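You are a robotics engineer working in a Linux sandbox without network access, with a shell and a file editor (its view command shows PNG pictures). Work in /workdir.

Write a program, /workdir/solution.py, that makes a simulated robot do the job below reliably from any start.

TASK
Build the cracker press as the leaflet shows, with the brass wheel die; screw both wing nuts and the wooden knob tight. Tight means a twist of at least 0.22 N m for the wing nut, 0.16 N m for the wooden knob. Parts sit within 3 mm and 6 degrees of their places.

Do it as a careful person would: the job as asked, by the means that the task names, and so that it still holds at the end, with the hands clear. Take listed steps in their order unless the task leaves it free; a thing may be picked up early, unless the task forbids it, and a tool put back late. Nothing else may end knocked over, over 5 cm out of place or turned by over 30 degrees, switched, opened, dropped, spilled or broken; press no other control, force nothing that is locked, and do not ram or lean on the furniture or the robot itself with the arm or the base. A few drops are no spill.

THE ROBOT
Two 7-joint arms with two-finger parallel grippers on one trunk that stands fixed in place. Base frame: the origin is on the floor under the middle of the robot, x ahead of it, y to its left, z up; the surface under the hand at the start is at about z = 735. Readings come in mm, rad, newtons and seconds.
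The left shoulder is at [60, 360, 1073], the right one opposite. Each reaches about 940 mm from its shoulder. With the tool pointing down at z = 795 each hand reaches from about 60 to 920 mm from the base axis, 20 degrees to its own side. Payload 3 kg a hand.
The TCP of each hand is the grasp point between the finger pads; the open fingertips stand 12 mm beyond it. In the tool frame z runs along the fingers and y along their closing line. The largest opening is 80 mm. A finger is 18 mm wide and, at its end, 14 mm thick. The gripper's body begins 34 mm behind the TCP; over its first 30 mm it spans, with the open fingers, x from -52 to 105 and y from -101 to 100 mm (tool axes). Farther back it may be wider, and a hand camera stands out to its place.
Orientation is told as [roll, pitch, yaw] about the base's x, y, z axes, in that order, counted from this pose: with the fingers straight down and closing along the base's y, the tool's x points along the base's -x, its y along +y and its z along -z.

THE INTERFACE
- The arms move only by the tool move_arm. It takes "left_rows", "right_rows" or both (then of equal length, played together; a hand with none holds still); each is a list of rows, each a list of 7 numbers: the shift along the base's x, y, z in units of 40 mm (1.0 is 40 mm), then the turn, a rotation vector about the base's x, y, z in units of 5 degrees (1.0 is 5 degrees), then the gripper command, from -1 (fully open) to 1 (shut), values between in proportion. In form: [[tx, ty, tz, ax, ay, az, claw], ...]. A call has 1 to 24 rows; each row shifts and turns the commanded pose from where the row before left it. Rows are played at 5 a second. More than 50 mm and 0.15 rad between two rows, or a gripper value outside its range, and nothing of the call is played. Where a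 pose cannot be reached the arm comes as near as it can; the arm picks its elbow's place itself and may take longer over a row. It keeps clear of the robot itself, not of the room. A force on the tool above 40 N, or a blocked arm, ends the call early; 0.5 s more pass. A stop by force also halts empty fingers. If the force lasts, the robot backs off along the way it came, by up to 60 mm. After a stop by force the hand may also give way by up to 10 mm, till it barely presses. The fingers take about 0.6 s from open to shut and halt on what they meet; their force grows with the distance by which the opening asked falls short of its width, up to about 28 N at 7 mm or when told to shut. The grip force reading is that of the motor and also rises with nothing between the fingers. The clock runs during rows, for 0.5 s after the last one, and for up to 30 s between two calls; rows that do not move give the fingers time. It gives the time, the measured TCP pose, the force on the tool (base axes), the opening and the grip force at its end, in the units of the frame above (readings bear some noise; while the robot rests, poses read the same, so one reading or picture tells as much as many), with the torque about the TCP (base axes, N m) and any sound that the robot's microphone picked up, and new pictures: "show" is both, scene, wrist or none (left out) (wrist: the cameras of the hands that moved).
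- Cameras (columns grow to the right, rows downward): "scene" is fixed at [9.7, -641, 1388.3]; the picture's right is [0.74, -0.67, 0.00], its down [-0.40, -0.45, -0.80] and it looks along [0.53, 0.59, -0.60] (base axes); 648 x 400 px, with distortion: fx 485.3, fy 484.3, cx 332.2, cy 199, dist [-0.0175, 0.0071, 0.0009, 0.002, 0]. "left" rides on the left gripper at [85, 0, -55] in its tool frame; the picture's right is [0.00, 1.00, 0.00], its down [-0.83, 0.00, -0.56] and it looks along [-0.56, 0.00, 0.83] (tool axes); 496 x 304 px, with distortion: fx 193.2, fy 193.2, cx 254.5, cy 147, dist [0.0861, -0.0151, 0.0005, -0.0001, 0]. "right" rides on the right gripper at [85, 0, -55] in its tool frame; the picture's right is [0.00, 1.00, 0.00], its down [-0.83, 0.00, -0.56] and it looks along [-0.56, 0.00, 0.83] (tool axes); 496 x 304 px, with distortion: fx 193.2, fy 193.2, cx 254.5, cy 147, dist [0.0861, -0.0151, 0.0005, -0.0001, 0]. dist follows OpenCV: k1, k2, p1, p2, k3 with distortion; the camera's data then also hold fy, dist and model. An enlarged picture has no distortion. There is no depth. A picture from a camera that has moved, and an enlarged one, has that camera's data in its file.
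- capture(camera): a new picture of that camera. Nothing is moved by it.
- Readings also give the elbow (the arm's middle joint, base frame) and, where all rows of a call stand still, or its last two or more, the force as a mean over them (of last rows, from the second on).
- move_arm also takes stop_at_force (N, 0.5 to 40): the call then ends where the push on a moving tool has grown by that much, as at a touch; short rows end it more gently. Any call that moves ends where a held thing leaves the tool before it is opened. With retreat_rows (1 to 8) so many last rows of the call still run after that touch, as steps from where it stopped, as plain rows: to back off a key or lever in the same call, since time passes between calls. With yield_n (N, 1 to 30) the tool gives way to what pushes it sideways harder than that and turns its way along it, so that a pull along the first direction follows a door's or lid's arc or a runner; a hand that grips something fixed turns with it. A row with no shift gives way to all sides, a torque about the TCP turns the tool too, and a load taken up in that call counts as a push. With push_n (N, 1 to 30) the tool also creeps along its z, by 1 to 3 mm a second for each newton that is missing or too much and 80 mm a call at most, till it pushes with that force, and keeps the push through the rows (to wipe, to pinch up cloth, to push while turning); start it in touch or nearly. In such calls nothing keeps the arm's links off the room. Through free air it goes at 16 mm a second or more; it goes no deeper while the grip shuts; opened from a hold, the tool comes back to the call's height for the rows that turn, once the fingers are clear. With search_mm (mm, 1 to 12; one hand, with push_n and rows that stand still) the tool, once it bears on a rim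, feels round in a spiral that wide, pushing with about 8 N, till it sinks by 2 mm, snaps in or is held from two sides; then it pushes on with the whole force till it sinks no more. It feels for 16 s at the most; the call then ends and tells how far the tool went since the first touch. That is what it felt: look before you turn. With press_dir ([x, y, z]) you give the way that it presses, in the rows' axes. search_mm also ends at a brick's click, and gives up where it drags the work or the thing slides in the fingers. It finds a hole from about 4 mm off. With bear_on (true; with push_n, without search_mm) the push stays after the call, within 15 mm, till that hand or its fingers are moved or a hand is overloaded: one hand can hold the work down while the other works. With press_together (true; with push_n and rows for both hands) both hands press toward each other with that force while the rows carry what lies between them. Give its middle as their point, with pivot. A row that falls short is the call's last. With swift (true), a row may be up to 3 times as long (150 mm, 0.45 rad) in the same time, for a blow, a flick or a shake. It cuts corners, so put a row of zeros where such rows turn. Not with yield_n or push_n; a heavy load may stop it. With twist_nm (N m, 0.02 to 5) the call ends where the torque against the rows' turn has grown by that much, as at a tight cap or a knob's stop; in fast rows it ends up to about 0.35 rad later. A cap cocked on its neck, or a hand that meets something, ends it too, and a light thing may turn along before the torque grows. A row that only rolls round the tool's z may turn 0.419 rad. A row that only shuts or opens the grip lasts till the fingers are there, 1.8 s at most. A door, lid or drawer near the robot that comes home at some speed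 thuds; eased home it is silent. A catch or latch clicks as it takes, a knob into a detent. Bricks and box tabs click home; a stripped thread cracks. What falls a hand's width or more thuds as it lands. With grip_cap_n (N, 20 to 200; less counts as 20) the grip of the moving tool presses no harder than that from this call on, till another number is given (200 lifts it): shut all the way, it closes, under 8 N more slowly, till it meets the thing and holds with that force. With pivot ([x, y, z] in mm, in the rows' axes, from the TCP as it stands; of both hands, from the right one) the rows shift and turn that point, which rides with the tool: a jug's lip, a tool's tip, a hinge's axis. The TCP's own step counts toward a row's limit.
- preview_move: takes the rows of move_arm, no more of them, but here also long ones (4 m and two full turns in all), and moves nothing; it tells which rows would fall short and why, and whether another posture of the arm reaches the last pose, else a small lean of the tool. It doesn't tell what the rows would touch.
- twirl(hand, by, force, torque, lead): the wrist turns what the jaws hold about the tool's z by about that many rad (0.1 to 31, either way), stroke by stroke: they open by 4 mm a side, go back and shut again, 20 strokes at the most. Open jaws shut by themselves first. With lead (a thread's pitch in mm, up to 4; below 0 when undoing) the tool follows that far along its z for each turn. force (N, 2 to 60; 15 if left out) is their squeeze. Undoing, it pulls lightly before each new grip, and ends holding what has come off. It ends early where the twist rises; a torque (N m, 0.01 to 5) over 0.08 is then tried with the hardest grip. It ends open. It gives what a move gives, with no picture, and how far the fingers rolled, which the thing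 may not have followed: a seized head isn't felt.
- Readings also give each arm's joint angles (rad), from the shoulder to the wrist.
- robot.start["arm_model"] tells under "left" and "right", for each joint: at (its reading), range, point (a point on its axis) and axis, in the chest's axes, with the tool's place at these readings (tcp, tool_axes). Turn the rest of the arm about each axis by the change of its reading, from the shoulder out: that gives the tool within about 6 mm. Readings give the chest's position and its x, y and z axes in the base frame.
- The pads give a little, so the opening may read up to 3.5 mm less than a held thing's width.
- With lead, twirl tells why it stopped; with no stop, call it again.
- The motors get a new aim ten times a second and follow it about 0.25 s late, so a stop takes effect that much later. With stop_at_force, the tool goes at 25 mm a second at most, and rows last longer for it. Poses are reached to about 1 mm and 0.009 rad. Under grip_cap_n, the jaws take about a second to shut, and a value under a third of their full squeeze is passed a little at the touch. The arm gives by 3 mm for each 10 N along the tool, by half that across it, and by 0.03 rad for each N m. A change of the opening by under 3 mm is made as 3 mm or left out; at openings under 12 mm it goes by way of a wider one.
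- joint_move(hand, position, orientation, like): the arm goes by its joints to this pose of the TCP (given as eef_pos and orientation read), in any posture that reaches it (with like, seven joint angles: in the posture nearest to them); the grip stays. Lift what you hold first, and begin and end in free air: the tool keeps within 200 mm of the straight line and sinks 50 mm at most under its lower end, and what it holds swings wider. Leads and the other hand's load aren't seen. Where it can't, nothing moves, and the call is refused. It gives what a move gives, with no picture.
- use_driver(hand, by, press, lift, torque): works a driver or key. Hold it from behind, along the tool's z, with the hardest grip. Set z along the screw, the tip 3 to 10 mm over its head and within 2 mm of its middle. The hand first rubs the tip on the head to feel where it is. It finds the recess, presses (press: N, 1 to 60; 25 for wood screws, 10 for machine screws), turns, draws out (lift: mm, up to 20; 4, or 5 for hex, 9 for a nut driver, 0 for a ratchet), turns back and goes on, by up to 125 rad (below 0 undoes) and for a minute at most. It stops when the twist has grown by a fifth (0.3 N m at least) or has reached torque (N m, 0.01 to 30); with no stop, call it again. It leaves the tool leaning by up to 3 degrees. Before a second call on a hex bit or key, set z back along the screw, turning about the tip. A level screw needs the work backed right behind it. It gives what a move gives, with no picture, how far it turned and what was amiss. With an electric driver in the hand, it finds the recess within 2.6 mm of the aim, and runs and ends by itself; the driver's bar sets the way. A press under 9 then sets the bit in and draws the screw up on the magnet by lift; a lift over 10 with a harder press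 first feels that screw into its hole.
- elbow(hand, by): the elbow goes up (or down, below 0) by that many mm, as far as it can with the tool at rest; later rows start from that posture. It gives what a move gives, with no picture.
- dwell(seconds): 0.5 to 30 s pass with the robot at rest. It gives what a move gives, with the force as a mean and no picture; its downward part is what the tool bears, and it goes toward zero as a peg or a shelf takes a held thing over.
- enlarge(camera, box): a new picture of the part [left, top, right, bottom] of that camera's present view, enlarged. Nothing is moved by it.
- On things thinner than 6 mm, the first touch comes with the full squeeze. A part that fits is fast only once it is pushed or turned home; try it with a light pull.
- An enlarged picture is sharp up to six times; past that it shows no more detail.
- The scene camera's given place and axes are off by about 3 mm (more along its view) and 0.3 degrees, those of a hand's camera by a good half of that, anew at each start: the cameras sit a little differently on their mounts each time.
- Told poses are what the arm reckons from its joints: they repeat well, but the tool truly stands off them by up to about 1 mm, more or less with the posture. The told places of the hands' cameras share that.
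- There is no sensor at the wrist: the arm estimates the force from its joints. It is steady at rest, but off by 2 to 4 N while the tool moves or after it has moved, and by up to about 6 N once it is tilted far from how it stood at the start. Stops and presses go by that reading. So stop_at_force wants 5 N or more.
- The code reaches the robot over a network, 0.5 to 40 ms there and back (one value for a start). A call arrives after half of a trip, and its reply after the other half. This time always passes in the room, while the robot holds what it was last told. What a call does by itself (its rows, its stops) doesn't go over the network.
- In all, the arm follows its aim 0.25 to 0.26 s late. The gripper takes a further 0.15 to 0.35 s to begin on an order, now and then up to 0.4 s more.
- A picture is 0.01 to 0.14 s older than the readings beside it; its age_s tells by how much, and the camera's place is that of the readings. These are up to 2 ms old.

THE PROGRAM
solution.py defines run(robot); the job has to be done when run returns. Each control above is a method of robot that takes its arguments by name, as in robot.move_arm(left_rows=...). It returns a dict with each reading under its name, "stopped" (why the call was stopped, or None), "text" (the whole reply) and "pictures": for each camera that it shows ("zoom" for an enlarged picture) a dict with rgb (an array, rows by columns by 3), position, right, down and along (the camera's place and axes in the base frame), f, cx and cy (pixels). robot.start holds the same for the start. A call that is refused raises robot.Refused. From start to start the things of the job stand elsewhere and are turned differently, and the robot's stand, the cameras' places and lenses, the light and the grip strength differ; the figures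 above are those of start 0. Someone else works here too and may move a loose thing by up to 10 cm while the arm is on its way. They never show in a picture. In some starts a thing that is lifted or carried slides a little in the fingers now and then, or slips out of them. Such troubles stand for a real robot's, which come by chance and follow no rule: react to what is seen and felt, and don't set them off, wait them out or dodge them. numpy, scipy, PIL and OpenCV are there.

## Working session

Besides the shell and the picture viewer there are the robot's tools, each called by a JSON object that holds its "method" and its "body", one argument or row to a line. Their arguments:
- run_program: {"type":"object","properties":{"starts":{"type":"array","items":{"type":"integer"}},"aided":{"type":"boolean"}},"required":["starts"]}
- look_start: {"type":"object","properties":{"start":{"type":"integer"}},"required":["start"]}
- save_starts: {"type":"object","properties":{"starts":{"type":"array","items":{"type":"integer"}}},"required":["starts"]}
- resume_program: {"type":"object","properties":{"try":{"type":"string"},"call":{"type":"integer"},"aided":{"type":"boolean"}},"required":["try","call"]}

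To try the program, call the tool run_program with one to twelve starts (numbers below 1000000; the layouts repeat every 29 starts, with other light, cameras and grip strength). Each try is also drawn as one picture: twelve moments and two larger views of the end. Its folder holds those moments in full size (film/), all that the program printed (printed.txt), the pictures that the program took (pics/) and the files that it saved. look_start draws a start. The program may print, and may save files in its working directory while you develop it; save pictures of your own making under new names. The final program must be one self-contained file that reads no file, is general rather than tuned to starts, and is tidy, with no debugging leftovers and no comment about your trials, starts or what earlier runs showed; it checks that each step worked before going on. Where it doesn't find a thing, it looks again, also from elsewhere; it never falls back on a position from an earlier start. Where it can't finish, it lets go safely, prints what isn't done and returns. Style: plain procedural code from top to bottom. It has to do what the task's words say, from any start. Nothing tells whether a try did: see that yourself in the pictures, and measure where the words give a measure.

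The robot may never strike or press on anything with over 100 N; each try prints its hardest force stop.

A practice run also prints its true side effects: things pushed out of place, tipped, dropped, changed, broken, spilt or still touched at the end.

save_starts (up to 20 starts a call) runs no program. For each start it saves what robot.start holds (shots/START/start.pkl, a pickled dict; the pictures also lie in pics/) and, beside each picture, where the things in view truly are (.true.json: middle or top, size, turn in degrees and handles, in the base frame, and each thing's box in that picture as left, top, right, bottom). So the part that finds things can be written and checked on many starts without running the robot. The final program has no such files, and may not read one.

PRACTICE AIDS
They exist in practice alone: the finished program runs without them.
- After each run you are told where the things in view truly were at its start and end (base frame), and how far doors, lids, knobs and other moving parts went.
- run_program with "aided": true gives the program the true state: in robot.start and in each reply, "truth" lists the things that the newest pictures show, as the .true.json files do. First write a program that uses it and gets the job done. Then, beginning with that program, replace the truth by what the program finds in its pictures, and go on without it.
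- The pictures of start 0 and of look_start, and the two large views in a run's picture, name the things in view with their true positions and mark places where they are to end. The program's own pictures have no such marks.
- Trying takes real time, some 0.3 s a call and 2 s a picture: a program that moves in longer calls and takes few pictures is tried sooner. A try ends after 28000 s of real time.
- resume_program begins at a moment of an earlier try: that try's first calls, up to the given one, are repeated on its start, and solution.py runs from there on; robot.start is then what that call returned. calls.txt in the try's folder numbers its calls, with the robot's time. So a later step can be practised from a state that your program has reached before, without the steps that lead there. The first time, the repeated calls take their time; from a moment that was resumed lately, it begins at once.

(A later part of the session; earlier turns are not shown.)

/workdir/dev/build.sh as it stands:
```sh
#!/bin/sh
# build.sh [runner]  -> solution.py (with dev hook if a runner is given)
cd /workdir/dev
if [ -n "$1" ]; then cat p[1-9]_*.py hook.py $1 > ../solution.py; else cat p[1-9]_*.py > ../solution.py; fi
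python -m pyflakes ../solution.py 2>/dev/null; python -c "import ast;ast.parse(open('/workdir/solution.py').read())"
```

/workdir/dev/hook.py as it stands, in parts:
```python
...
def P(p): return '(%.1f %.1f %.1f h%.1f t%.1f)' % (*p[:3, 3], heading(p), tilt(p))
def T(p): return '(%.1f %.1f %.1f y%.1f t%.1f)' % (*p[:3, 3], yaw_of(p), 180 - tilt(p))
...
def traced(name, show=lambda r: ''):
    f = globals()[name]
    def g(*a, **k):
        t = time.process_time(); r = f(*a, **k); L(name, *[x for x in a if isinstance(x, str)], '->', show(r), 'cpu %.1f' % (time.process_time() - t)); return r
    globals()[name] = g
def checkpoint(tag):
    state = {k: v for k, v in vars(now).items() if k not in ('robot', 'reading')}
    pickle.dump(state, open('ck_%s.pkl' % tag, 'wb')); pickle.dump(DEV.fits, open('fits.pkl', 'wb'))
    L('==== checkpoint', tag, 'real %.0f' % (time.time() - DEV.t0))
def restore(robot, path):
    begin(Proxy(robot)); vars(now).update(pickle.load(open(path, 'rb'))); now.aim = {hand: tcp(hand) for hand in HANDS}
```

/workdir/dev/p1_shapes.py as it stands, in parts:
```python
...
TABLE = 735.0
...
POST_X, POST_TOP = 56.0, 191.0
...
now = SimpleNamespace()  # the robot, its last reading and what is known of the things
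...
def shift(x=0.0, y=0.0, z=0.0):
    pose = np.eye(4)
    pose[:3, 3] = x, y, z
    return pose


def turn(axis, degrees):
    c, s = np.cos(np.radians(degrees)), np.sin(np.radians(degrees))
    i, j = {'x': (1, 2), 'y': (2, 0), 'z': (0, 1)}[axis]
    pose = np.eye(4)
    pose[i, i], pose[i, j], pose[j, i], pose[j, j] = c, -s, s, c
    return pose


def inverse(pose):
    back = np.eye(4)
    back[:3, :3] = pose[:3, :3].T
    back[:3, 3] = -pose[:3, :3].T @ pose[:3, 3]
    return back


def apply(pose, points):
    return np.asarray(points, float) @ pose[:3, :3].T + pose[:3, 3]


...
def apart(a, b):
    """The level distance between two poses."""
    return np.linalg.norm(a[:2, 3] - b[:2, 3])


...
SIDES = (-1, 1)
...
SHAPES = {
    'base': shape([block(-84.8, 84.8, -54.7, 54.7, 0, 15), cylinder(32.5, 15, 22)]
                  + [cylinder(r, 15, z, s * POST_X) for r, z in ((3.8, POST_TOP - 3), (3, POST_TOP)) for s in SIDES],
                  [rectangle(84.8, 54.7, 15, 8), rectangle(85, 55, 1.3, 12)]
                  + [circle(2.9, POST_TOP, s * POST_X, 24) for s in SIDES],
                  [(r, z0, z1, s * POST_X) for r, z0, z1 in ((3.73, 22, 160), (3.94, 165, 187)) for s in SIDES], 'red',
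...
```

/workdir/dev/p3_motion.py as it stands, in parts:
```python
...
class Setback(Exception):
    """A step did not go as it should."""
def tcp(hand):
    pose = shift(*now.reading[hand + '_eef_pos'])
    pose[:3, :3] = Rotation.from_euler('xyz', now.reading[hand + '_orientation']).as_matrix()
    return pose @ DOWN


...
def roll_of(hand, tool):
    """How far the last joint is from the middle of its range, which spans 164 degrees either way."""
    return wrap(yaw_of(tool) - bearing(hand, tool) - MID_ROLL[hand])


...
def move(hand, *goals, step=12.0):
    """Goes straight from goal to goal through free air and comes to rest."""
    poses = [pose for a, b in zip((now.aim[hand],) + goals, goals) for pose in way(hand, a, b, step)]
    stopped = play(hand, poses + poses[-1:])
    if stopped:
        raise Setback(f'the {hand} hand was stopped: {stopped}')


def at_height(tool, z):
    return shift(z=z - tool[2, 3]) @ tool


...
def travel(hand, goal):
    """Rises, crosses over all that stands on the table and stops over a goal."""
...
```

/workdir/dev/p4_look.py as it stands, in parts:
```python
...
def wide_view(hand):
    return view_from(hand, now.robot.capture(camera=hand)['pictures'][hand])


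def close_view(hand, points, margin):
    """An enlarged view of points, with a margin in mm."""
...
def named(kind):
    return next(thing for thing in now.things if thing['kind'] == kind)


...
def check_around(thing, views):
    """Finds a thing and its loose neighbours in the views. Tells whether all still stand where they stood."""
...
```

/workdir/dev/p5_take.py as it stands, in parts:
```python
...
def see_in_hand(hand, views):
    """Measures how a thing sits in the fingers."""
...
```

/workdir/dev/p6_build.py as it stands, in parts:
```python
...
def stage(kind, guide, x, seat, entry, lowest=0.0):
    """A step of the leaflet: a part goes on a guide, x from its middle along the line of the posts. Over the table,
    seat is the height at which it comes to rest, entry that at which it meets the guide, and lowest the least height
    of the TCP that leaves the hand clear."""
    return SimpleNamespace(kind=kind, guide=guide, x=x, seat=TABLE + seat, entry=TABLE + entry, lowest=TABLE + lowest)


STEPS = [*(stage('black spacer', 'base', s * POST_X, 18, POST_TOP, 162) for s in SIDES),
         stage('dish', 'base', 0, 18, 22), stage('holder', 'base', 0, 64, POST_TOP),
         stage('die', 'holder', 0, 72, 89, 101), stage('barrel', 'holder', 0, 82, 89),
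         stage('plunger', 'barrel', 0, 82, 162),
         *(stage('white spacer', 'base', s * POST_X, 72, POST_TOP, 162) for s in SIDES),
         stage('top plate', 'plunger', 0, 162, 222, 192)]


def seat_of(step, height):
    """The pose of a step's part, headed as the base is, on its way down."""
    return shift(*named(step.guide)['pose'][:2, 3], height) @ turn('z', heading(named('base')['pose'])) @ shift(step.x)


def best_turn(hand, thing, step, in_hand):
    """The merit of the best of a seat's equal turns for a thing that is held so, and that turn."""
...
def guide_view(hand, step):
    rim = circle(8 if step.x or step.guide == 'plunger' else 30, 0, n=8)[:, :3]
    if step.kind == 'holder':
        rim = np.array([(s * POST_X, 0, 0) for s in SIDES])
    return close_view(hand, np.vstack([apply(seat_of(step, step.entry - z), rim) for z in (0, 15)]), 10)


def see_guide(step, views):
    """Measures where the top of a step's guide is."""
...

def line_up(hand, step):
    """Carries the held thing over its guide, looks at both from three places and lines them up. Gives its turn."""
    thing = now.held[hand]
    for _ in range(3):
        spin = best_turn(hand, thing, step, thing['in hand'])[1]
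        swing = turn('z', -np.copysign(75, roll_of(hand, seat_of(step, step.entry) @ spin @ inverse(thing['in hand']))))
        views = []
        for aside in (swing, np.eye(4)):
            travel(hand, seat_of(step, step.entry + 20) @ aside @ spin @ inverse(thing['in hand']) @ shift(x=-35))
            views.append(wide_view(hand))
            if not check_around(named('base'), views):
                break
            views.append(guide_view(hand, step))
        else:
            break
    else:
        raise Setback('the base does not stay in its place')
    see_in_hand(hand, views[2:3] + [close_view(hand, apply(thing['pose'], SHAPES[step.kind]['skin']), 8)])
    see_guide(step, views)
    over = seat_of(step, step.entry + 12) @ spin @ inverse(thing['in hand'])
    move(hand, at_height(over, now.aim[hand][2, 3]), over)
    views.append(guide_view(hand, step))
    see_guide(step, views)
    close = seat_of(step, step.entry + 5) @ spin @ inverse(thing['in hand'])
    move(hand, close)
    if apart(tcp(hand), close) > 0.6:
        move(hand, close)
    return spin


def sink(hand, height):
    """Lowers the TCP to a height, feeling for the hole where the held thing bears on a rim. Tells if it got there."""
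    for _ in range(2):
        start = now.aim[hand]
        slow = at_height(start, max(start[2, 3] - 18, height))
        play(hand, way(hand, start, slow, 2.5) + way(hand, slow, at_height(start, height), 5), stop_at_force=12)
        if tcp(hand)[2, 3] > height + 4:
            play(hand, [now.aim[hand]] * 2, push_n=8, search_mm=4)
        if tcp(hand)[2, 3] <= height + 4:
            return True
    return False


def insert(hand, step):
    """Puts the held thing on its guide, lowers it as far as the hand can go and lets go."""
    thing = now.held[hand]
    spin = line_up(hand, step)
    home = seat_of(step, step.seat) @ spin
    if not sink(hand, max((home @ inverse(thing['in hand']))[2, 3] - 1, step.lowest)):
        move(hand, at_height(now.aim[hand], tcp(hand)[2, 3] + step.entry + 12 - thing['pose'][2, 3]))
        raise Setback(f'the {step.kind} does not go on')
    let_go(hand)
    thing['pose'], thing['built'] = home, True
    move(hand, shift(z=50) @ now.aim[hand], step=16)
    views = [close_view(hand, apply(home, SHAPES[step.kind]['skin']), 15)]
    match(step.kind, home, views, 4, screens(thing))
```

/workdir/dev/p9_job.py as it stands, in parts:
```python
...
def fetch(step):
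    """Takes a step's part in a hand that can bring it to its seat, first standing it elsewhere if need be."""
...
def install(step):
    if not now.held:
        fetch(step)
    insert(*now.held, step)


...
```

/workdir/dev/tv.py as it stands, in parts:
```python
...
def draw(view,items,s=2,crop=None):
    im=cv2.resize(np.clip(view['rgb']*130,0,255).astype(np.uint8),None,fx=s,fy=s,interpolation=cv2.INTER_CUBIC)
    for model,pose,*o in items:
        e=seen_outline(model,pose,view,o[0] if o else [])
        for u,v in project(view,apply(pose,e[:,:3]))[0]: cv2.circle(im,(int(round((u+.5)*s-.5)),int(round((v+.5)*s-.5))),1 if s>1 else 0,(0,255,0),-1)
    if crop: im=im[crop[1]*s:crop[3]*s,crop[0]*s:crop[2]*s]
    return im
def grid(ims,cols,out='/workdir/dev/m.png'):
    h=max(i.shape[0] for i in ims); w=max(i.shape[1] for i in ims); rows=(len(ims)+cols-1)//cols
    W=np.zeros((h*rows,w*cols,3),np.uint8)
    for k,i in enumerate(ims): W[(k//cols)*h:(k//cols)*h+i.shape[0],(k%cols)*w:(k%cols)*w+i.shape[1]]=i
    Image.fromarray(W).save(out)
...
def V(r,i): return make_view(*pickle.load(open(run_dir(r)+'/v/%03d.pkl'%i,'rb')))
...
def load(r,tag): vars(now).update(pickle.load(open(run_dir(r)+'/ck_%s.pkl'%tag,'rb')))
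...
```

View /workdir/start0/pics/000_scene.png

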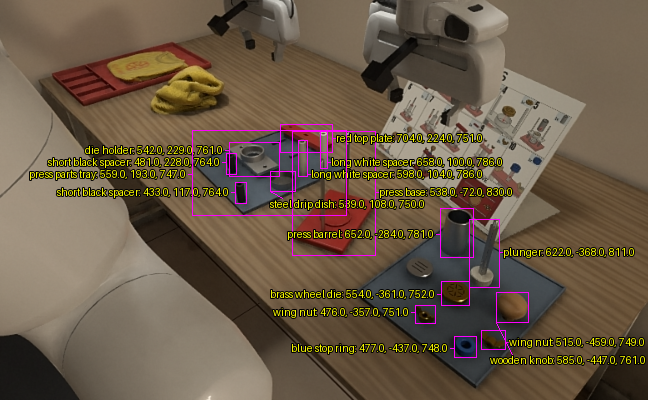

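```bash
cd /workdir && tail -40 runs/016_start0/log.txt | cut -c1-220; ls runs; cat dev/list.txt | head -24 | cut -c1-200
```

```text
[222 331s] fit#177 base [85, 86, 87] (538.0 -71.7 735.1 h22.5 t0.0) moved [-0.1  0.2  0.1] s0.73 err [0.  0.3 0.6] yaw -158 tilt 0
[224 331s] fit#178 white spacer [87, 89] (605.4 -18.6 946.4 h-17.6 t0.6) moved [ 0.4 -0.8 -0.5] s0.88 err [-0.1  0.5  0.4] yaw -112 tilt 1
[224 331s] fit#179 base [85, 86, 87, 88] (538.8 -71.3 736.4 h22.3 t0.2) moved [0.3 0.4 1.3] s0.79 err [0.5 0.4 1.9] yaw -158 tilt 0
[225 333s]    mv r 5 (589.5 -50.2 1024.5 y67.0 t0.0) w17.3 F [ 0.7 -2.1 -1.5] Mz0.18 q7 -30   
[226 333s] fit#180 base [85, 86, 87, 88, 90] (538.9 -71.2 735.6 h22.4 t0.3) moved [0.7 0.7 0.4] s0.77 err [0.5 0.5 1. ] yaw -158 tilt 0
[227 334s]    mv r 2 (589.7 -50.0 1018.4 y67.5 t0.0) w17.3 F [ 1.  -1.5 -1.3] Mz0.36 q7 -30   
[228 340s]    mv r 24 (589.6 -50.4 921.6 y67.5 t0.0) w17.3 F [ 1.6  0.3 -1.2] Mz0.13 q7 -26 {'stop_at_force': 12}  
[229 341s]    mv r 5 (589.7 -49.6 897.8 y67.5 t0.0) w17.3 F [ 1.7 -0.4 -0.6] Mz0.24 q7 -25 {'stop_at_force': 12}  
[230 342s]    mv r 1 (589.2 -50.1 897.6 y67.5 t0.0) w29.3 F [ 0.1 -0.6 -0.4] Mz0.15 q7 -25   
[231 344s]    mv r 5 (589.0 -50.5 947.5 y67.5 t0.0) w29.3 F [ 2.4 -0.9 -0.6] Mz0.05 q7 -27   
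[232 344s] fit#181 white spacer [91] (589.5 -50.7 808.1 h-17.6 t0.0) moved [-0.2 -0.2  1.1] s0.91 err [-0.5  0.3  1.1] yaw -112 tilt 0
[232 344s] ==== checkpoint 8 real 671
[233 347s]    mv r 14 (460.3 -429.7 1029.9 y-0.2 t0.2) w29.3 F [ 2.2 -1.9 -1.4] Mz0.11 q7 -15   
[234 351s]    mv l 14 (703.3 222.6 914.7 y-85.0 t3.6) w65.3 F [-0.5  1.5 -1.2] Mz0.26 q7 -70   
[235 351s] fit#182 top plate [92] (702.8 224.2 743.1 h96.5 t8.9) moved [ 2.2 -0.5 -1.6] s0.82 err [-0.2  0.2 -1.9] yaw -83 tilt 15
[236 354s]    mv l 9 (705.8 223.8 799.1 y-83.3 t9.0) w65.3 F [ 0.9  1.6 -0.2] Mz0.23 q7 -67   
[237 354s] fit#183 top plate [92, 93] (703.0 224.2 744.5 h96.5 t13.7) moved [-0.1 -0.1  1.4] s0.81 err [ 0.4  0.1 -0.6] yaw -83 tilt 15
[237 354s] fit#184 top plate [93] (703.0 224.2 744.8 h96.5 t14.7) moved [ 0.1 -0.   0.3] s0.96 err [ 0.5  0.1 -0.4] yaw -83 tilt 15
[238 355s]    mv l 3 (707.1 223.6 779.0 y-82.7 t13.8) w65.3 F [0.7 1.3 0.1] Mz0.33 q7 -67   
[239 356s]    mv l 4 (707.2 223.7 761.0 y-83.1 t13.6) w65.3 F [0.2 0.9 0.8] Mz0.24 q7 -67 {'stop_at_force': 7.0}  
[240 358s]    mv l 1 (707.5 224.0 761.0 y-83.0 t13.5) w51.8 F [0.2 0.5 0.7] Mz0.25 q7 -67   
[241 359s]    mv l 5 (707.3 224.0 790.7 y-83.0 t13.5) w51.8 F [-0.2  0.5 -3. ] Mz0.20 q7 -67   
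[242 363s]    mv l 18 (542.0 -107.6 993.5 y-82.6 t0.1) w51.8 F [ 0.2  1.4 -3. ] Mz0.29 q7 -32   
[243 363s] fit#185 base [94] (538.3 -71.2 735.1 h21.9 t0.0) moved [ 0.5  0.6 -0. ] s0.82 err [0.3 0.8 0.6] yaw -158 tilt 0
[243 363s] fit#186 base [94] (538.3 -71.2 735.0 h21.9 t0.0) moved [ 0. -0.  0.] s0.82 err [0.3 0.8 0.5] yaw -158 tilt 0
[245 367s]    mv l 13 (506.3 -86.6 994.2 y-157.4 t0.1) w51.8 F [ 0.5  0.9 -3. ] Mz0.18 q7 -103   
[246 367s] fit#187 base [94, 95, 96] (538.3 -71.2 737.7 h21.9 t0.0) moved [0.5 0.5 2.5] s0.79 err [0.3 0.8 3.2] yaw -158 tilt 0
[246 367s] fit#188 base [94, 95, 96] (538.3 -71.2 735.1 h21.9 t0.0) moved [-0.   0.   0.1] s0.74 err [0.3 0.8 0.6] yaw -158 tilt 0
[248 367s] fit#189 top plate [96, 98] (505.9 -86.5 977.2 h22.6 t0.5) moved [-0.2 -0.3 -0.1] s0.90 err [-0.1  0.5  0.2] yaw -157 tilt 1
[248 367s] fit#190 plunger [94, 95, 96, 97] (537.9 -72.9 817.0 h112.4 t0.0) moved [0. 0. 0.] s0.00 err [-1.1  0.1 -0. ] yaw -67 tilt 0
[248 367s] SETBACK the plunger is not to be seen
[249 370s]    mv l 12 (543.1 -107.0 994.1 y-82.8 t0.2) w51.8 F [ 0.4  0.  -2.7] Mz0.27 q7 -32   
[250 370s] fit#191 base [99] (538.2 -71.3 735.3 h22.1 t0.0) moved [0.4 0.5 0.1] s0.79 err [0.2 0.7 0.8] yaw -158 tilt 0
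[250 370s] fit#192 base [99] (538.2 -71.3 735.1 h22.1 t0.0) moved [ 0.  -0.   0.1] s0.80 err [0.2 0.7 0.6] yaw -158 tilt 0
[252 373s]    mv l 12 (506.4 -86.6 994.4 y-157.4 t0.1) w51.8 F [-0.5  0.2 -3.3] Mz0.31 q7 -103   
[253 373s] fit#193 base [99, 100, 101] (538.1 -71.3 736.8 h22.1 t0.0) moved [0.3 0.5 1.6] s0.74 err [0.1 0.7 2.3] yaw -158 tilt 0
[253 373s] fit#194 base [99, 100, 101] (538.2 -71.3 735.1 h22.1 t0.0) moved [0.  0.  0.1] s0.71 err [0.2 0.7 0.6] yaw -158 tilt 0
[255 373s] fit#195 top plate [101, 103] (506.1 -86.4 977.4 h22.6 t0.4) moved [ 0. -0. -0.] s0.89 err [ 1.1 -0.5  0.4] yaw -157 tilt 1
[255 373s] fit#196 plunger [99, 100, 101, 102] (537.9 -72.9 817.0 h112.4 t0.0) moved [0. 0. 0.] s0.00 err [-1.1  0.1 -0. ] yaw -67 tilt 0
[255 373s] SETBACK the plunger is not to be seen
002_start0
003_start1
004_start0
005_start0
006_start0
007_start0
008_start0
009_start12
009_start2
009_start5
009_start7
010_start0
010_start1
010_start10
010_start14
010_start16
010_start17
010_start18
010_start19
010_start3
010_start4
010_start6
010_start9
011_start0
012_start0
012_start10
013_start0
014_start0
015_start0
015_start10
015_start13
016_start0
016_start12
016_start16
016_start2
press base
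   0 538 -72 830 170 110 191 -158 0 735 926
   1 517 -72 830 170 110 191 35 0 735 926
   2 701 -72 830 170 110 191 168 0 735 926
   3 663 -17 830 170 110 191 3 0 735 926
   4 649 79 830 170 110 191 -11 0 735 926
   5 587 99 830 170 110 191 -148 0 735 926
   6 592 -41 830 170 110 191 -107 0 735 926
   7 678 -113 830 170 110 191 59 0 735 926
   8 677 8 830 170 110 191 -103 0 735 926
   9 476 73 830 170 110 191 -65 0 735 926
   10 623 -6 830 170 110 191 -137 0 735 926
   11 730 2 830 170 110 191 -160 0 735 926
   12 719 58 830 170 110 191 152 0 735 926
   13 532 -6 830 170 110 191 -125 0 735 926
   14 693 -34 830 170 110 191 -8 0 735 926
   15 738 -6 830 170 110 191 84 0 735 926
   16 476 10 830 170 110 191 166 0 735 926
   17 569 -7 830 170 110 191 -144 0 735 926
   18 625 16 830 170 110 191 -172 0 735 926
   19 624 57 830 170 110 191 112 0 735 926
steel drip dish
   0 539 108 750 57 57 18 -73 0 741 759
   1 470 115 750 57 57 18 -90 0 741 759
```

```bash
cd /workdir/dev && cat > t.py <<'E'
from tv import *
r='016_start0'; load(r,'fail')
pl=named('plunger'); b=named('base')
ims=[draw(V(r,i),[(SHAPES['plunger'],pl['pose']),(SHAPES['base'],b['pose'])],2) for i in (94,95,96,97)]
grid(ims,2)
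E
python t.py
```

```text
Traceback (most recent call last):
  File "/workdir/dev/t.py", line 2, in <module>
    r='016_start0'; load(r,'fail')
                    ~~~~^^^^^^^^^^
  File "/workdir/dev/tv.py", line 46, in load
    def load(r,tag): vars(now).update(pickle.load(open(run_dir(r)+'/ck_%s.pkl'%tag,'rb')))
                                                  ~~~~^^^^^^^^^^^^^^^^^^^^^^^^^^^^^^^^^^
FileNotFoundError: [Errno 2] No such file or directory: '/workdir/runs/016_start0/ck_fail.pkl'
```

View /workdir/dev/m.png

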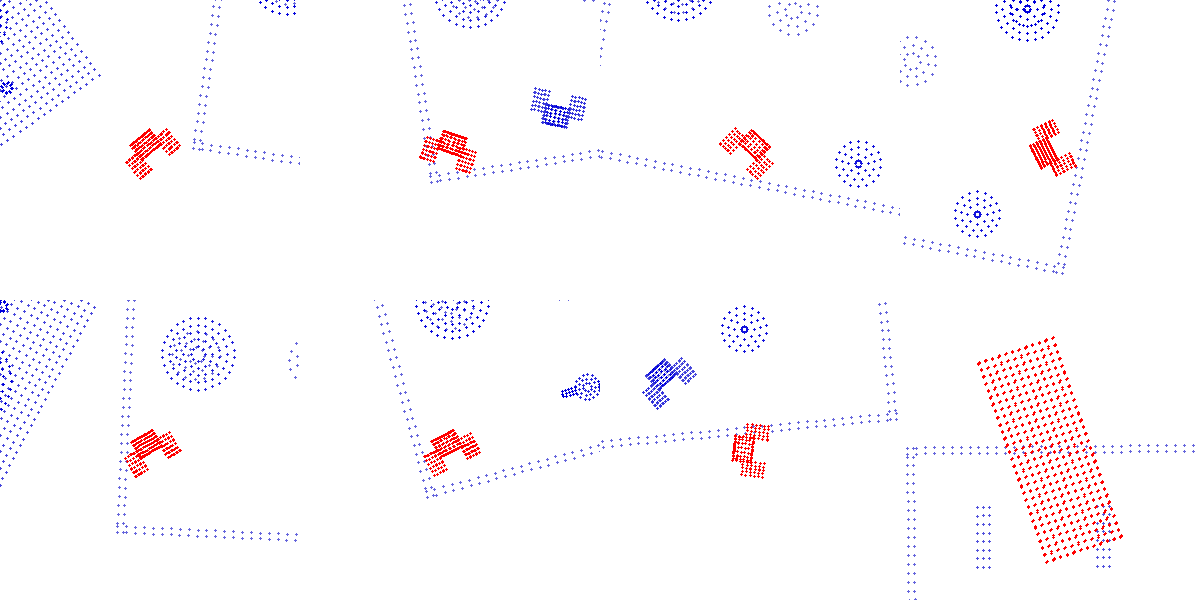

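```bash
cd /workdir/dev && sed -i "s/load(r,'fail')/load(r,8)/" t.py && python t.py
```

```text
(no output)
```

View /workdir/dev/m.png

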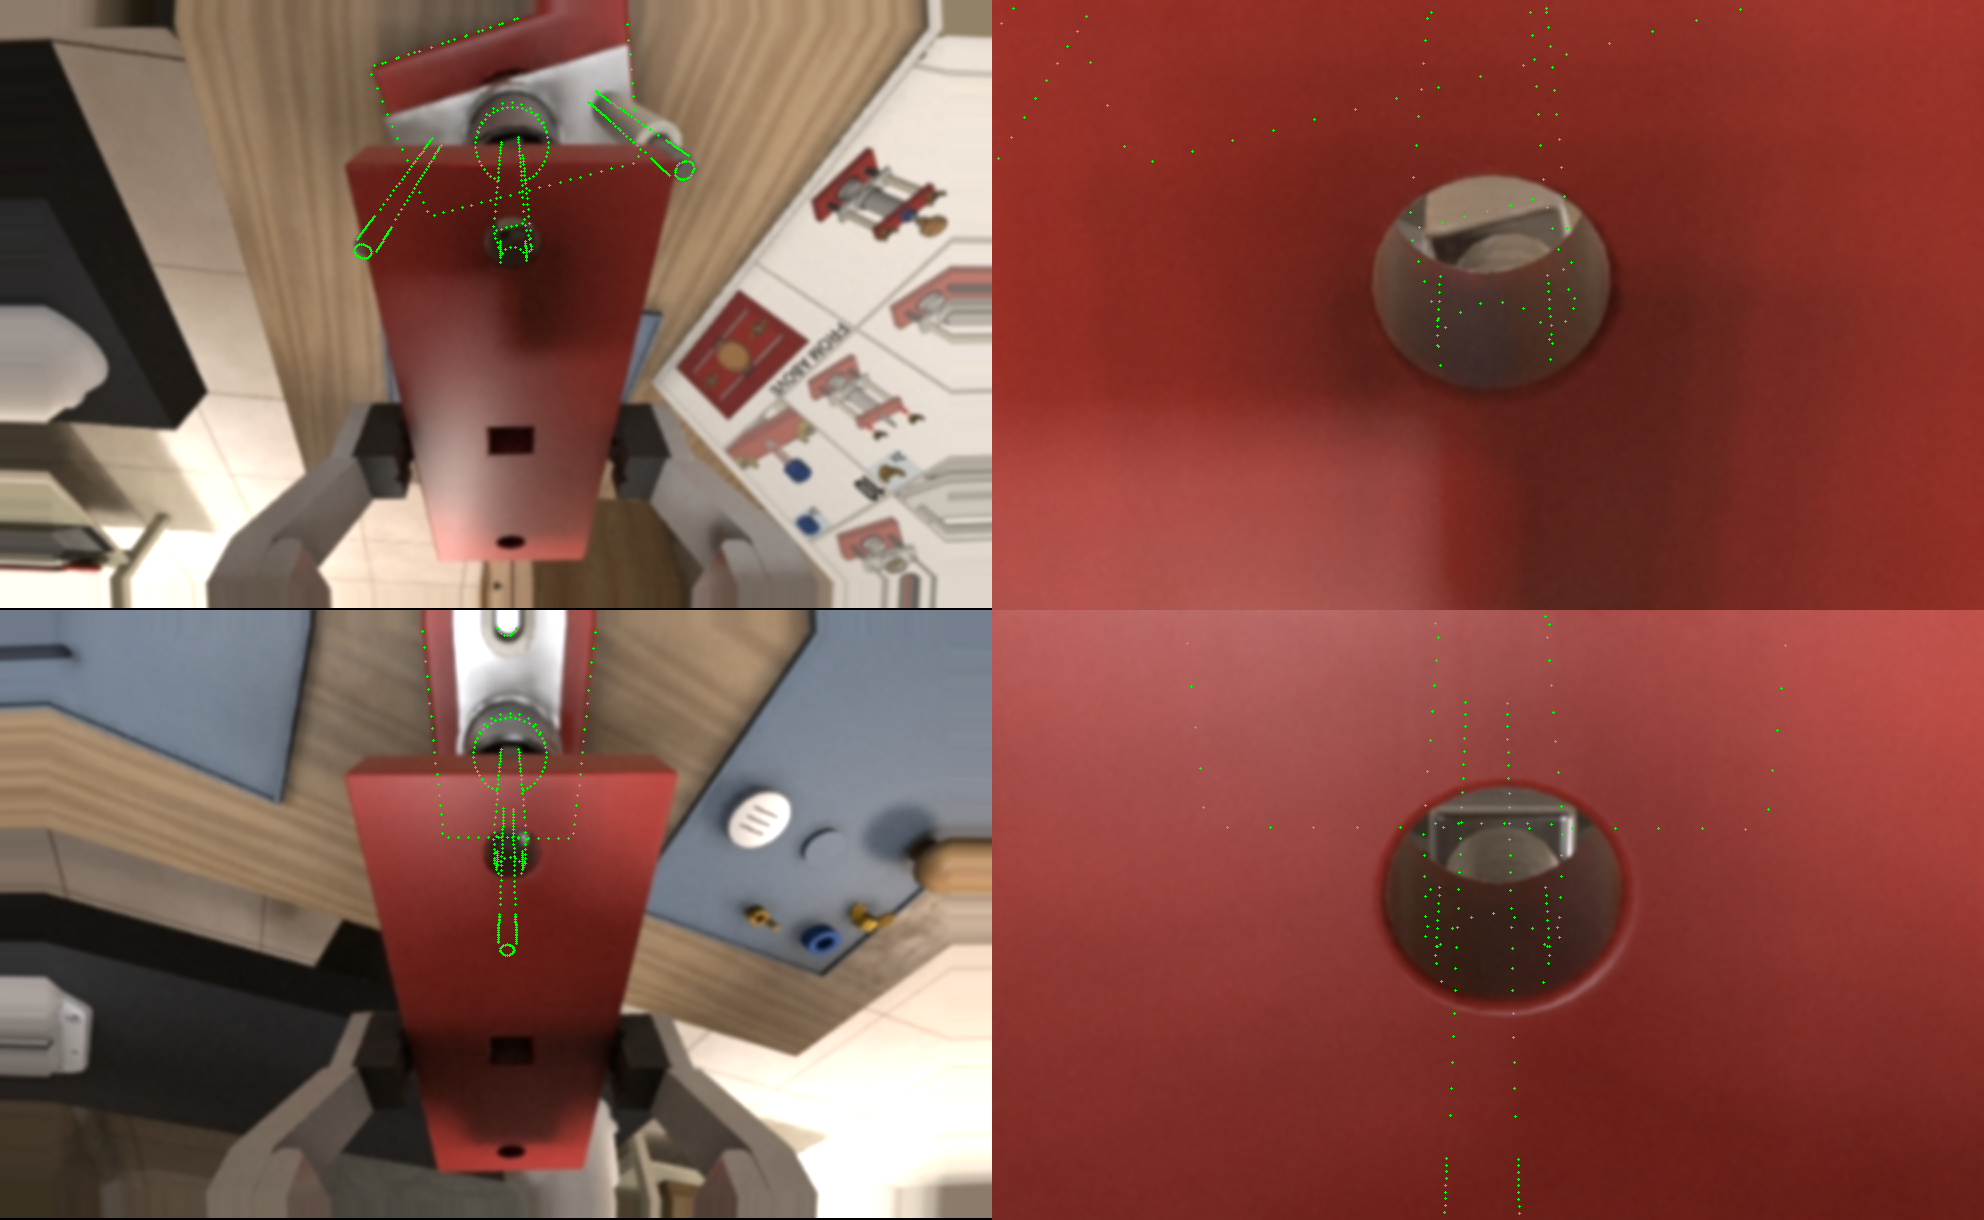

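```bash
cd /workdir && ls runs/016_start12; tail -22 runs/016_start12/log.txt | cut -c1-200; echo; tail -12 runs/016_start16/log.txt | cut -c1-200; grep -n -i "blocked" -B8 -A3 runs/016_start12/log.txt | cut -c1-200
```

```text
calls.txt
ck_0.pkl
ck_1.pkl
ck_2.pkl
ck_3.pkl
ck_4.pkl
ck_5.pkl
ck_6.pkl
ck_7.pkl
ck_8.pkl
ck_base.pkl
ck_fail.pkl
ck_stock.pkl
film
film.png
fits.pkl
log.txt
pics
printed.txt
solution.py
v
[236 350s] fit#190 base [90, 91, 92, 93] (676.8 37.8 735.2 h152.1 t0.1) moved [-0.4  0.6  0.2] s0.71 err [-0.9  0.9  0.7] yaw 152 tilt 0
[237 353s]    mv l 7 (627.5 65.1 1026.0 y-67.6 t0.2) w16.8 F [1.6 1.5 1.7] Mz-0.16 q7 -38   
[238 353s] fit#191 base [90, 91, 92, 93, 95] (676.8 37.8 734.6 h152.1 t0.2) moved [-0.5 -0.2 -0.4] s0.68 err [-0.9  0.9  0.1] yaw 152 tilt 0
[239 354s]    mv l 2 (627.7 65.1 1018.5 y-67.6 t0.2) w16.8 F [2.  0.7 1.2] Mz-0.08 q7 -38   
[240 359s]    mv l 24 (628.2 65.0 922.2 y-67.6 t0.3) w16.8 F [1.4 3.3 0.5] Mz0.07 q7 -38 {'stop_at_force': 12}  
[241 361s]    mv l 5 (627.8 64.4 898.0 y-67.6 t0.3) w16.8 F [1.1 2.4 1.2] Mz-0.01 q7 -37 {'stop_at_force': 12}  
[242 362s]    mv l 1 (627.8 64.4 898.1 y-68.1 t0.2) w28.8 F [1.3 1.9 0.8] Mz-0.04 q7 -38   
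[243 363s]    mv l 5 (627.2 65.2 947.9 y-68.1 t0.2) w28.8 F [ 0.9 -0.3 -2.3] Mz-0.19 q7 -38   
[244 363s] fit#192 white spacer [96] (627.6 64.9 807.1 h-12.9 t0.0) moved [-0.4  0.6  0.1] s0.85 err [-1.4  0.9  0.1] yaw -108 tilt 0
[244 363s] ==== checkpoint 8 real 714
[245 366s]    mv l 12 (758.7 353.6 914.0 y-92.5 t2.3) w64.8 F [ 0.6  0.4 -1.3] Mz-0.07 q7 -91   
[246 366s] fit#193 top plate [97] (758.6 353.0 747.0 h87.5 t0.9) moved [-0.   0.9  1.3] s0.90 err [-1.4 -0.9 -2. ] yaw 87 tilt 0
[247 369s]    mv l 9 (759.2 353.1 798.2 y-92.5 t2.3) w64.8 F [1.2 1.4 1.1] Mz-0.05 q7 -92   
[248 369s] fit#194 top plate [97, 98] (758.9 353.3 747.6 h87.5 t0.6) moved [0.2 0.6 1.9] s0.91 err [-1.1 -0.7 -1.4] yaw 87 tilt 0
[248 369s] fit#195 top plate [98] (758.9 353.3 747.7 h87.5 t0.3) moved [ 0.  -0.   0.1] s0.95 err [-1.  -0.6 -1.3] yaw 87 tilt 0
[249 370s]    mv l 3 (759.0 353.7 777.4 y-92.5 t1.0) w64.8 F [0.8 1.9 1.2] Mz0.13 q7 -91   
[250 371s]    mv l 3 (759.5 353.8 764.8 y-92.6 t0.4) w64.8 F [-1.7  3.3  0.2] Mz0.12 q7 -91 {'stop_at_force': 7.0}  
[251 373s]    mv l 1 (759.4 353.9 764.8 y-92.6 t0.4) w52.0 F [-1.6  3.   0. ] Mz0.13 q7 -91   
[252 374s]    mv l 5 (758.8 353.8 794.3 y-92.6 t0.4) w52.0 F [-0.4  2.1 -3.3] Mz-0.17 q7 -91   
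[253 378s]    mv l 17 (669.7 3.6 993.8 y-102.6 t0.4) w40.4 F [0.5 1.  0.1] Mz-0.13 q7 -68  STOP the held thing left the tool; the commanded pose is now the measured o 
[253 378s] SETBACK the top plate slipped out of the fingers
[253 378s] ==== checkpoint fail real 738

[162 241s]    mv r 2 (570.6 -290.1 918.8 y58.1 t0.2) w22.1 F [0.8 1.8 1.3] Mz-0.19 q7 -50   
[163 241s] fit#118 plunger [65, 66] (570.0 -290.8 742.1 h61.4 t0.0) moved [-1.   0.4  1.2] s0.72 err [-1.  -0.8  1.1] yaw 61 tilt 0
[163 241s] fit#119 plunger [65, 66] (570.2 -290.5 741.1 h62.2 t0.0) moved [ 0.4 -0.   0.1] s0.72 err [-0.8 -0.5  0.1] yaw 61 tilt 0
[163 241s] fit#120 plunger [66] (570.0 -290.7 741.9 h62.2 t0.0) moved [-0.3  0.   0.9] s0.78 err [-1.  -0.7  0.9] yaw 61 tilt 0
[163 241s] fit#121 plunger [66] (570.2 -290.4 741.1 h62.4 t0.0) moved [ 0.3 -0.   0.1] s0.77 err [-0.8 -0.4  0.1] yaw 61 tilt 0
[164 242s]    mv r 3 (570.2 -290.8 899.5 y61.9 t0.2) w22.1 F [-0.9  0.6 -0.4] Mz0.10 q7 -53   
[165 244s]    mv r 9 (570.3 -290.5 855.9 y62.2 t0.3) w22.1 F [0.  1.4 2.7] Mz0.18 q7 -52 {'stop_at_force': 7.0}  
[166 245s]    mv r 1 (570.4 -290.4 857.0 y62.2 t0.2) w9.9 F [0.3 1.3 3.5] Mz0.20 q7 -52   
[167 247s]    mv r 5 (569.8 -290.4 886.7 y62.2 t0.3) w6.8 F [ 0.7  1.2 -1. ] Mz-0.05 q7 -53   
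[168 248s]    mv r 19 (570.0 -290.7 942.3 y62.2 t0.3) w0.0 F [-0.3  1.6 -0.2] Mz-0.12 q7 -54  STOP the held thing left the tool; the commanded pose is now the measured o 
[168 248s] SETBACK the plunger slipped out of the fingers
[168 248s] ==== checkpoint fail real 445
102-[58 107s] fit#41 black spacer [23] (875.4 339.4 734.4 h0.0 t0.0) moved [-0.8  0.  -0.6] s0.80 err [-0.6 -0.6 -0.6] yaw 150 tilt 0
103-[59 108s]    mv l 3 (875.3 339.2 799.3 y-0.3 t15.9) w32.0 F [ 0.7  0.3 -0.9] Mz0.07 q7 -2   
104-[60 110s]    mv l 5 (875.6 339.7 777.5 y0.3 t15.9) w32.0 F [ 0.9  2.3 -1.5] Mz0.07 q7 -1 {'stop_at_force': 7.0}  
105-[61 111s]    mv l 1 (875.6 339.8 777.5 y0.3 t15.9) w17.2 F [ 0.9  2.4 -1.4] Mz0.07 q7 -1   
106-[62 113s]    mv l 5 (875.4 339.8 807.4 y0.3 t15.9) w17.2 F [0.7 1.6 0.8] Mz-0.18 q7 -1   
107-[63 113s] fit#42 black spacer [24] (875.8 339.8 763.9 h0.3 t0.1) moved [-0.6  0.1  0.8] s0.93 err [-0.2 -0.2 -1.1] yaw 150 tilt 0
108-[63 113s] plan_put left -> (792.5 152.5 735.0 h45.0 t0.0) cpu 0.4
109-[64 116s]    mv l 13 (791.5 152.5 944.6 y44.9 t16.0) w17.2 F [ 0.2 -0.4 -0.7] Mz-0.03 q7 63   
110:[65 120s]    mv l 14 (792.2 152.9 808.9 y44.9 t16.1) w17.2 F [ 0.   0.7 -0.7] Mz-0.26 q7 65  STOP the arm was blocked; the commanded pose is now the measured one 
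111:[65 120s] SETBACK the left hand was stopped: stopped in row 13 (left hand): the arm was blocked; the commanded pose is now the measured one
112-[66 125s]    mv l 24 (653.7 66.7 985.2 y-84.3 t15.8) w16.8 F [ 1.5  1.8 -0.4] Mz-0.09 q7 -67   
113-[67 127s]    mv l 7 (606.8 37.2 999.4 y-127.9 t15.8) w16.8 F [1.6 2.  1.3] Mz-0.19 q7 -103   
114-[68 127s] fit#43 base [25] (676.9 38.3 734.3 h152.1 t0.0) moved [ 1.  -1.2 -0.8] s0.78 err [-1.1  1.3 -0.2] yaw 152 tilt 0
```

```bash
cd /workdir/dev && python - <<'E'
import re
s=open('p6_build.py').read()
s=s.replace("""         stage('top plate', 'plunger', 0, 162, 222, 192)]
""","""         stage('top plate', 'plunger', 0, 162, 222, 192),
         *(stage('nut', 'base', s * POST_X, 174, POST_TOP, 192) for s in SIDES),
         stage('ring', 'plunger', 0, 174, 222, 192), stage('knob', 'plunger', 0, 210, 222, 192)]
""")
old=s[s.index("def line_up"):s.index("def sink")]
new='''def stations(hand, step, spin):
    """Two tool poses from which the camera sees a step's guide past the held thing."""
    seat, held = seat_of(step, step.entry + 20), inverse(now.held[hand]['in hand'])
    if step.kind == 'top plate':
        return [seat @ spin @ held @ shift(y=85 * s) for s in SIDES]
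    swing = turn('z', -np.copysign(75, roll_of(hand, seat @ spin @ held)))
    return [seat @ aside @ spin @ held @ shift(x=-35) for aside in (swing, np.eye(4))]


def line_up(hand, step):
    """Carries the held thing over its guide, looks at both from three places and lines them up. Gives its turn."""
    thing = now.held[hand]
    for _ in range(3):
        spin, views = best_turn(hand, thing, step, thing['in hand'])[1], []
        for station in stations(hand, step, spin):
            travel(hand, station)
            views.append(wide_view(hand))
            if not check_around(named('base'), views):
                break
            views.append(guide_view(hand, step))
        else:
            break
    else:
        raise Setback('the base does not stay in its place')
    see_in_hand(hand, views[2:3] + [close_view(hand, apply(thing['pose'], SHAPES[step.kind]['skin']), 8)])
    if step.kind == 'top plate':
        see_guide(STEPS[3], views)
    see_guide(step, views)
    over = seat_of(step, step.entry + 12) @ spin @ inverse(thing['in hand'])
    move(hand, at_height(over, now.aim[hand][2, 3]), over)
    views.append(guide_view(hand, step))
    see_guide(step, views)
    close = seat_of(step, step.entry + 5) @ spin @ inverse(thing['in hand'])
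    move(hand, close)
    if apart(tcp(hand), close) > 0.6:
        move(hand, close)
    return spin


'''
s=s.replace(old,new)
old=s[s.index("    if not sink(hand, max((home"):s.index("        move(hand, at_height(now.aim[hand], tcp(hand)[2, 3] + step.entry")]
new='''    if step.kind == 'top plate':
        over_posts = seat_of(STEPS[3], TABLE + POST_TOP + 5) @ spin @ inverse(thing['in hand'])
        if sink(hand, over_posts[2, 3]):
            move(hand, over_posts)
    if not sink(hand, max((home @ inverse(thing['in hand']))[2, 3] - 1, step.lowest)):
'''
s=s.replace(old,new)
open('p6_build.py','w').write(s)
E
cat > r2.py <<'E'
traced('plan_shift', lambda r: (r[0], T(r[1]), r[3]))
traced('plan_put', lambda r: r is not None and P(r))
def run(robot):
    restore(robot, '/workdir/runs/016_start0/ck_8.pkl')
    try:
        install(STEPS[9]); checkpoint(9)
        step = STEPS[10]
        fetch(step); checkpoint('fetched')
        hand, = now.held
        line_up(hand, step); checkpoint('lined')
    except Exception:
        traceback.print_exc(file=sys.stdout); checkpoint('fail')
E
./build.sh r2.py
```

```text
(no output)
```

{"method": "resume_program", "body": {
  "try": "016_start0",
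  "call": 232,
  "aided": true
}}

```text
start 0: the program ran to its end; ended at 405 s after 44 calls; force stops 0; side effects: cp nut1 is still touched; picture: runs/017_start0/film.png
truly, at the start (base frame, mm): press base middle [538.0, -72.0, 830.0], turned -158.0 degrees; steel drip dish middle [539.0, 108.0, 750.0], turned -73.0 degrees; short black spacer middle [433.0, 117.0, 764.0], turned 180.0 degrees; long white spacer middle [598.0, 104.0, 786.0], turned -94.0 degrees; short black spacer middle [481.0, 228.0, 764.0], turned -152.0 degrees; long white spacer middle [658.0, 100.0, 786.0], turned -94.0 degrees; die holder middle [542.0, 229.0, 761.0], turned -94.0 degrees; red top plate middle [704.0, 224.0, 751.0], turned -83.0 degrees; brass wheel die middle [554.0, -361.0, 752.0], turned -89.0 degrees; press barrel middle [652.0, -284.0, 781.0], turned -89.0 degrees; plunger middle [622.0, -368.0, 811.0], turned -112.0 degrees; blue stop ring middle [477.0, -437.0, 748.0], turned -89.0 degrees; wing nut middle [515.0, -459.0, 749.0], turned 98.0 degrees; wing nut middle [476.0, -357.0, 751.0], turned -89.0 degrees; wooden knob middle [585.0, -447.0, 761.0], turned 83.0 degrees; press parts tray middle [559.0, 193.0, 747.0], turned -94.0 degrees
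truly, at the end (base frame, mm): press base middle [538.0, -72.0, 830.0], turned -158.0 degrees; steel drip dish middle [539.0, -71.0, 762.0], turned -56.0 degrees; short black spacer middle [486.0, -93.0, 776.0], turned 174.0 degrees; long white spacer middle [486.0, -93.0, 852.0], turned -142.0 degrees; long white spacer middle [590.0, -50.0, 852.0], turned -112.0 degrees; die holder middle [538.0, -72.0, 811.0], turned -158.0 degrees; red top plate middle [539.0, -72.0, 903.0], turned -158.0 degrees; press barrel middle [538.0, -73.0, 857.0], turned -67.0 degrees; plunger middle [539.0, -73.0, 887.0], turned -68.0 degrees; blue stop ring middle [477.0, -437.0, 748.0], turned -89.0 degrees; wing nut middle [515.0, -457.0, 749.0], turned 98.0 degrees; wing nut middle [485.0, -93.0, 942.0], turned -158.0 degrees; wooden knob middle [585.0, -447.0, 761.0], turned 83.0 degrees; steel ribbon die middle [552.0, -283.0, 752.0], turned -89.0 degrees; press fittings tray middle [574.0, -360.0, 741.0], turned -89.0 degrees; yellow t-shirt middle [599.0, 636.0, 770.0], its own corners (two of the hem, then the upper outer ends) [[624.0, 576.0, 736.0], [576.0, 627.0, 736.0], [610.0, 742.0, 736.0], [638.0, 660.0, 736.0]], the middle of its top edge [621.0, 652.0, 812.0], 17% lying open
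```

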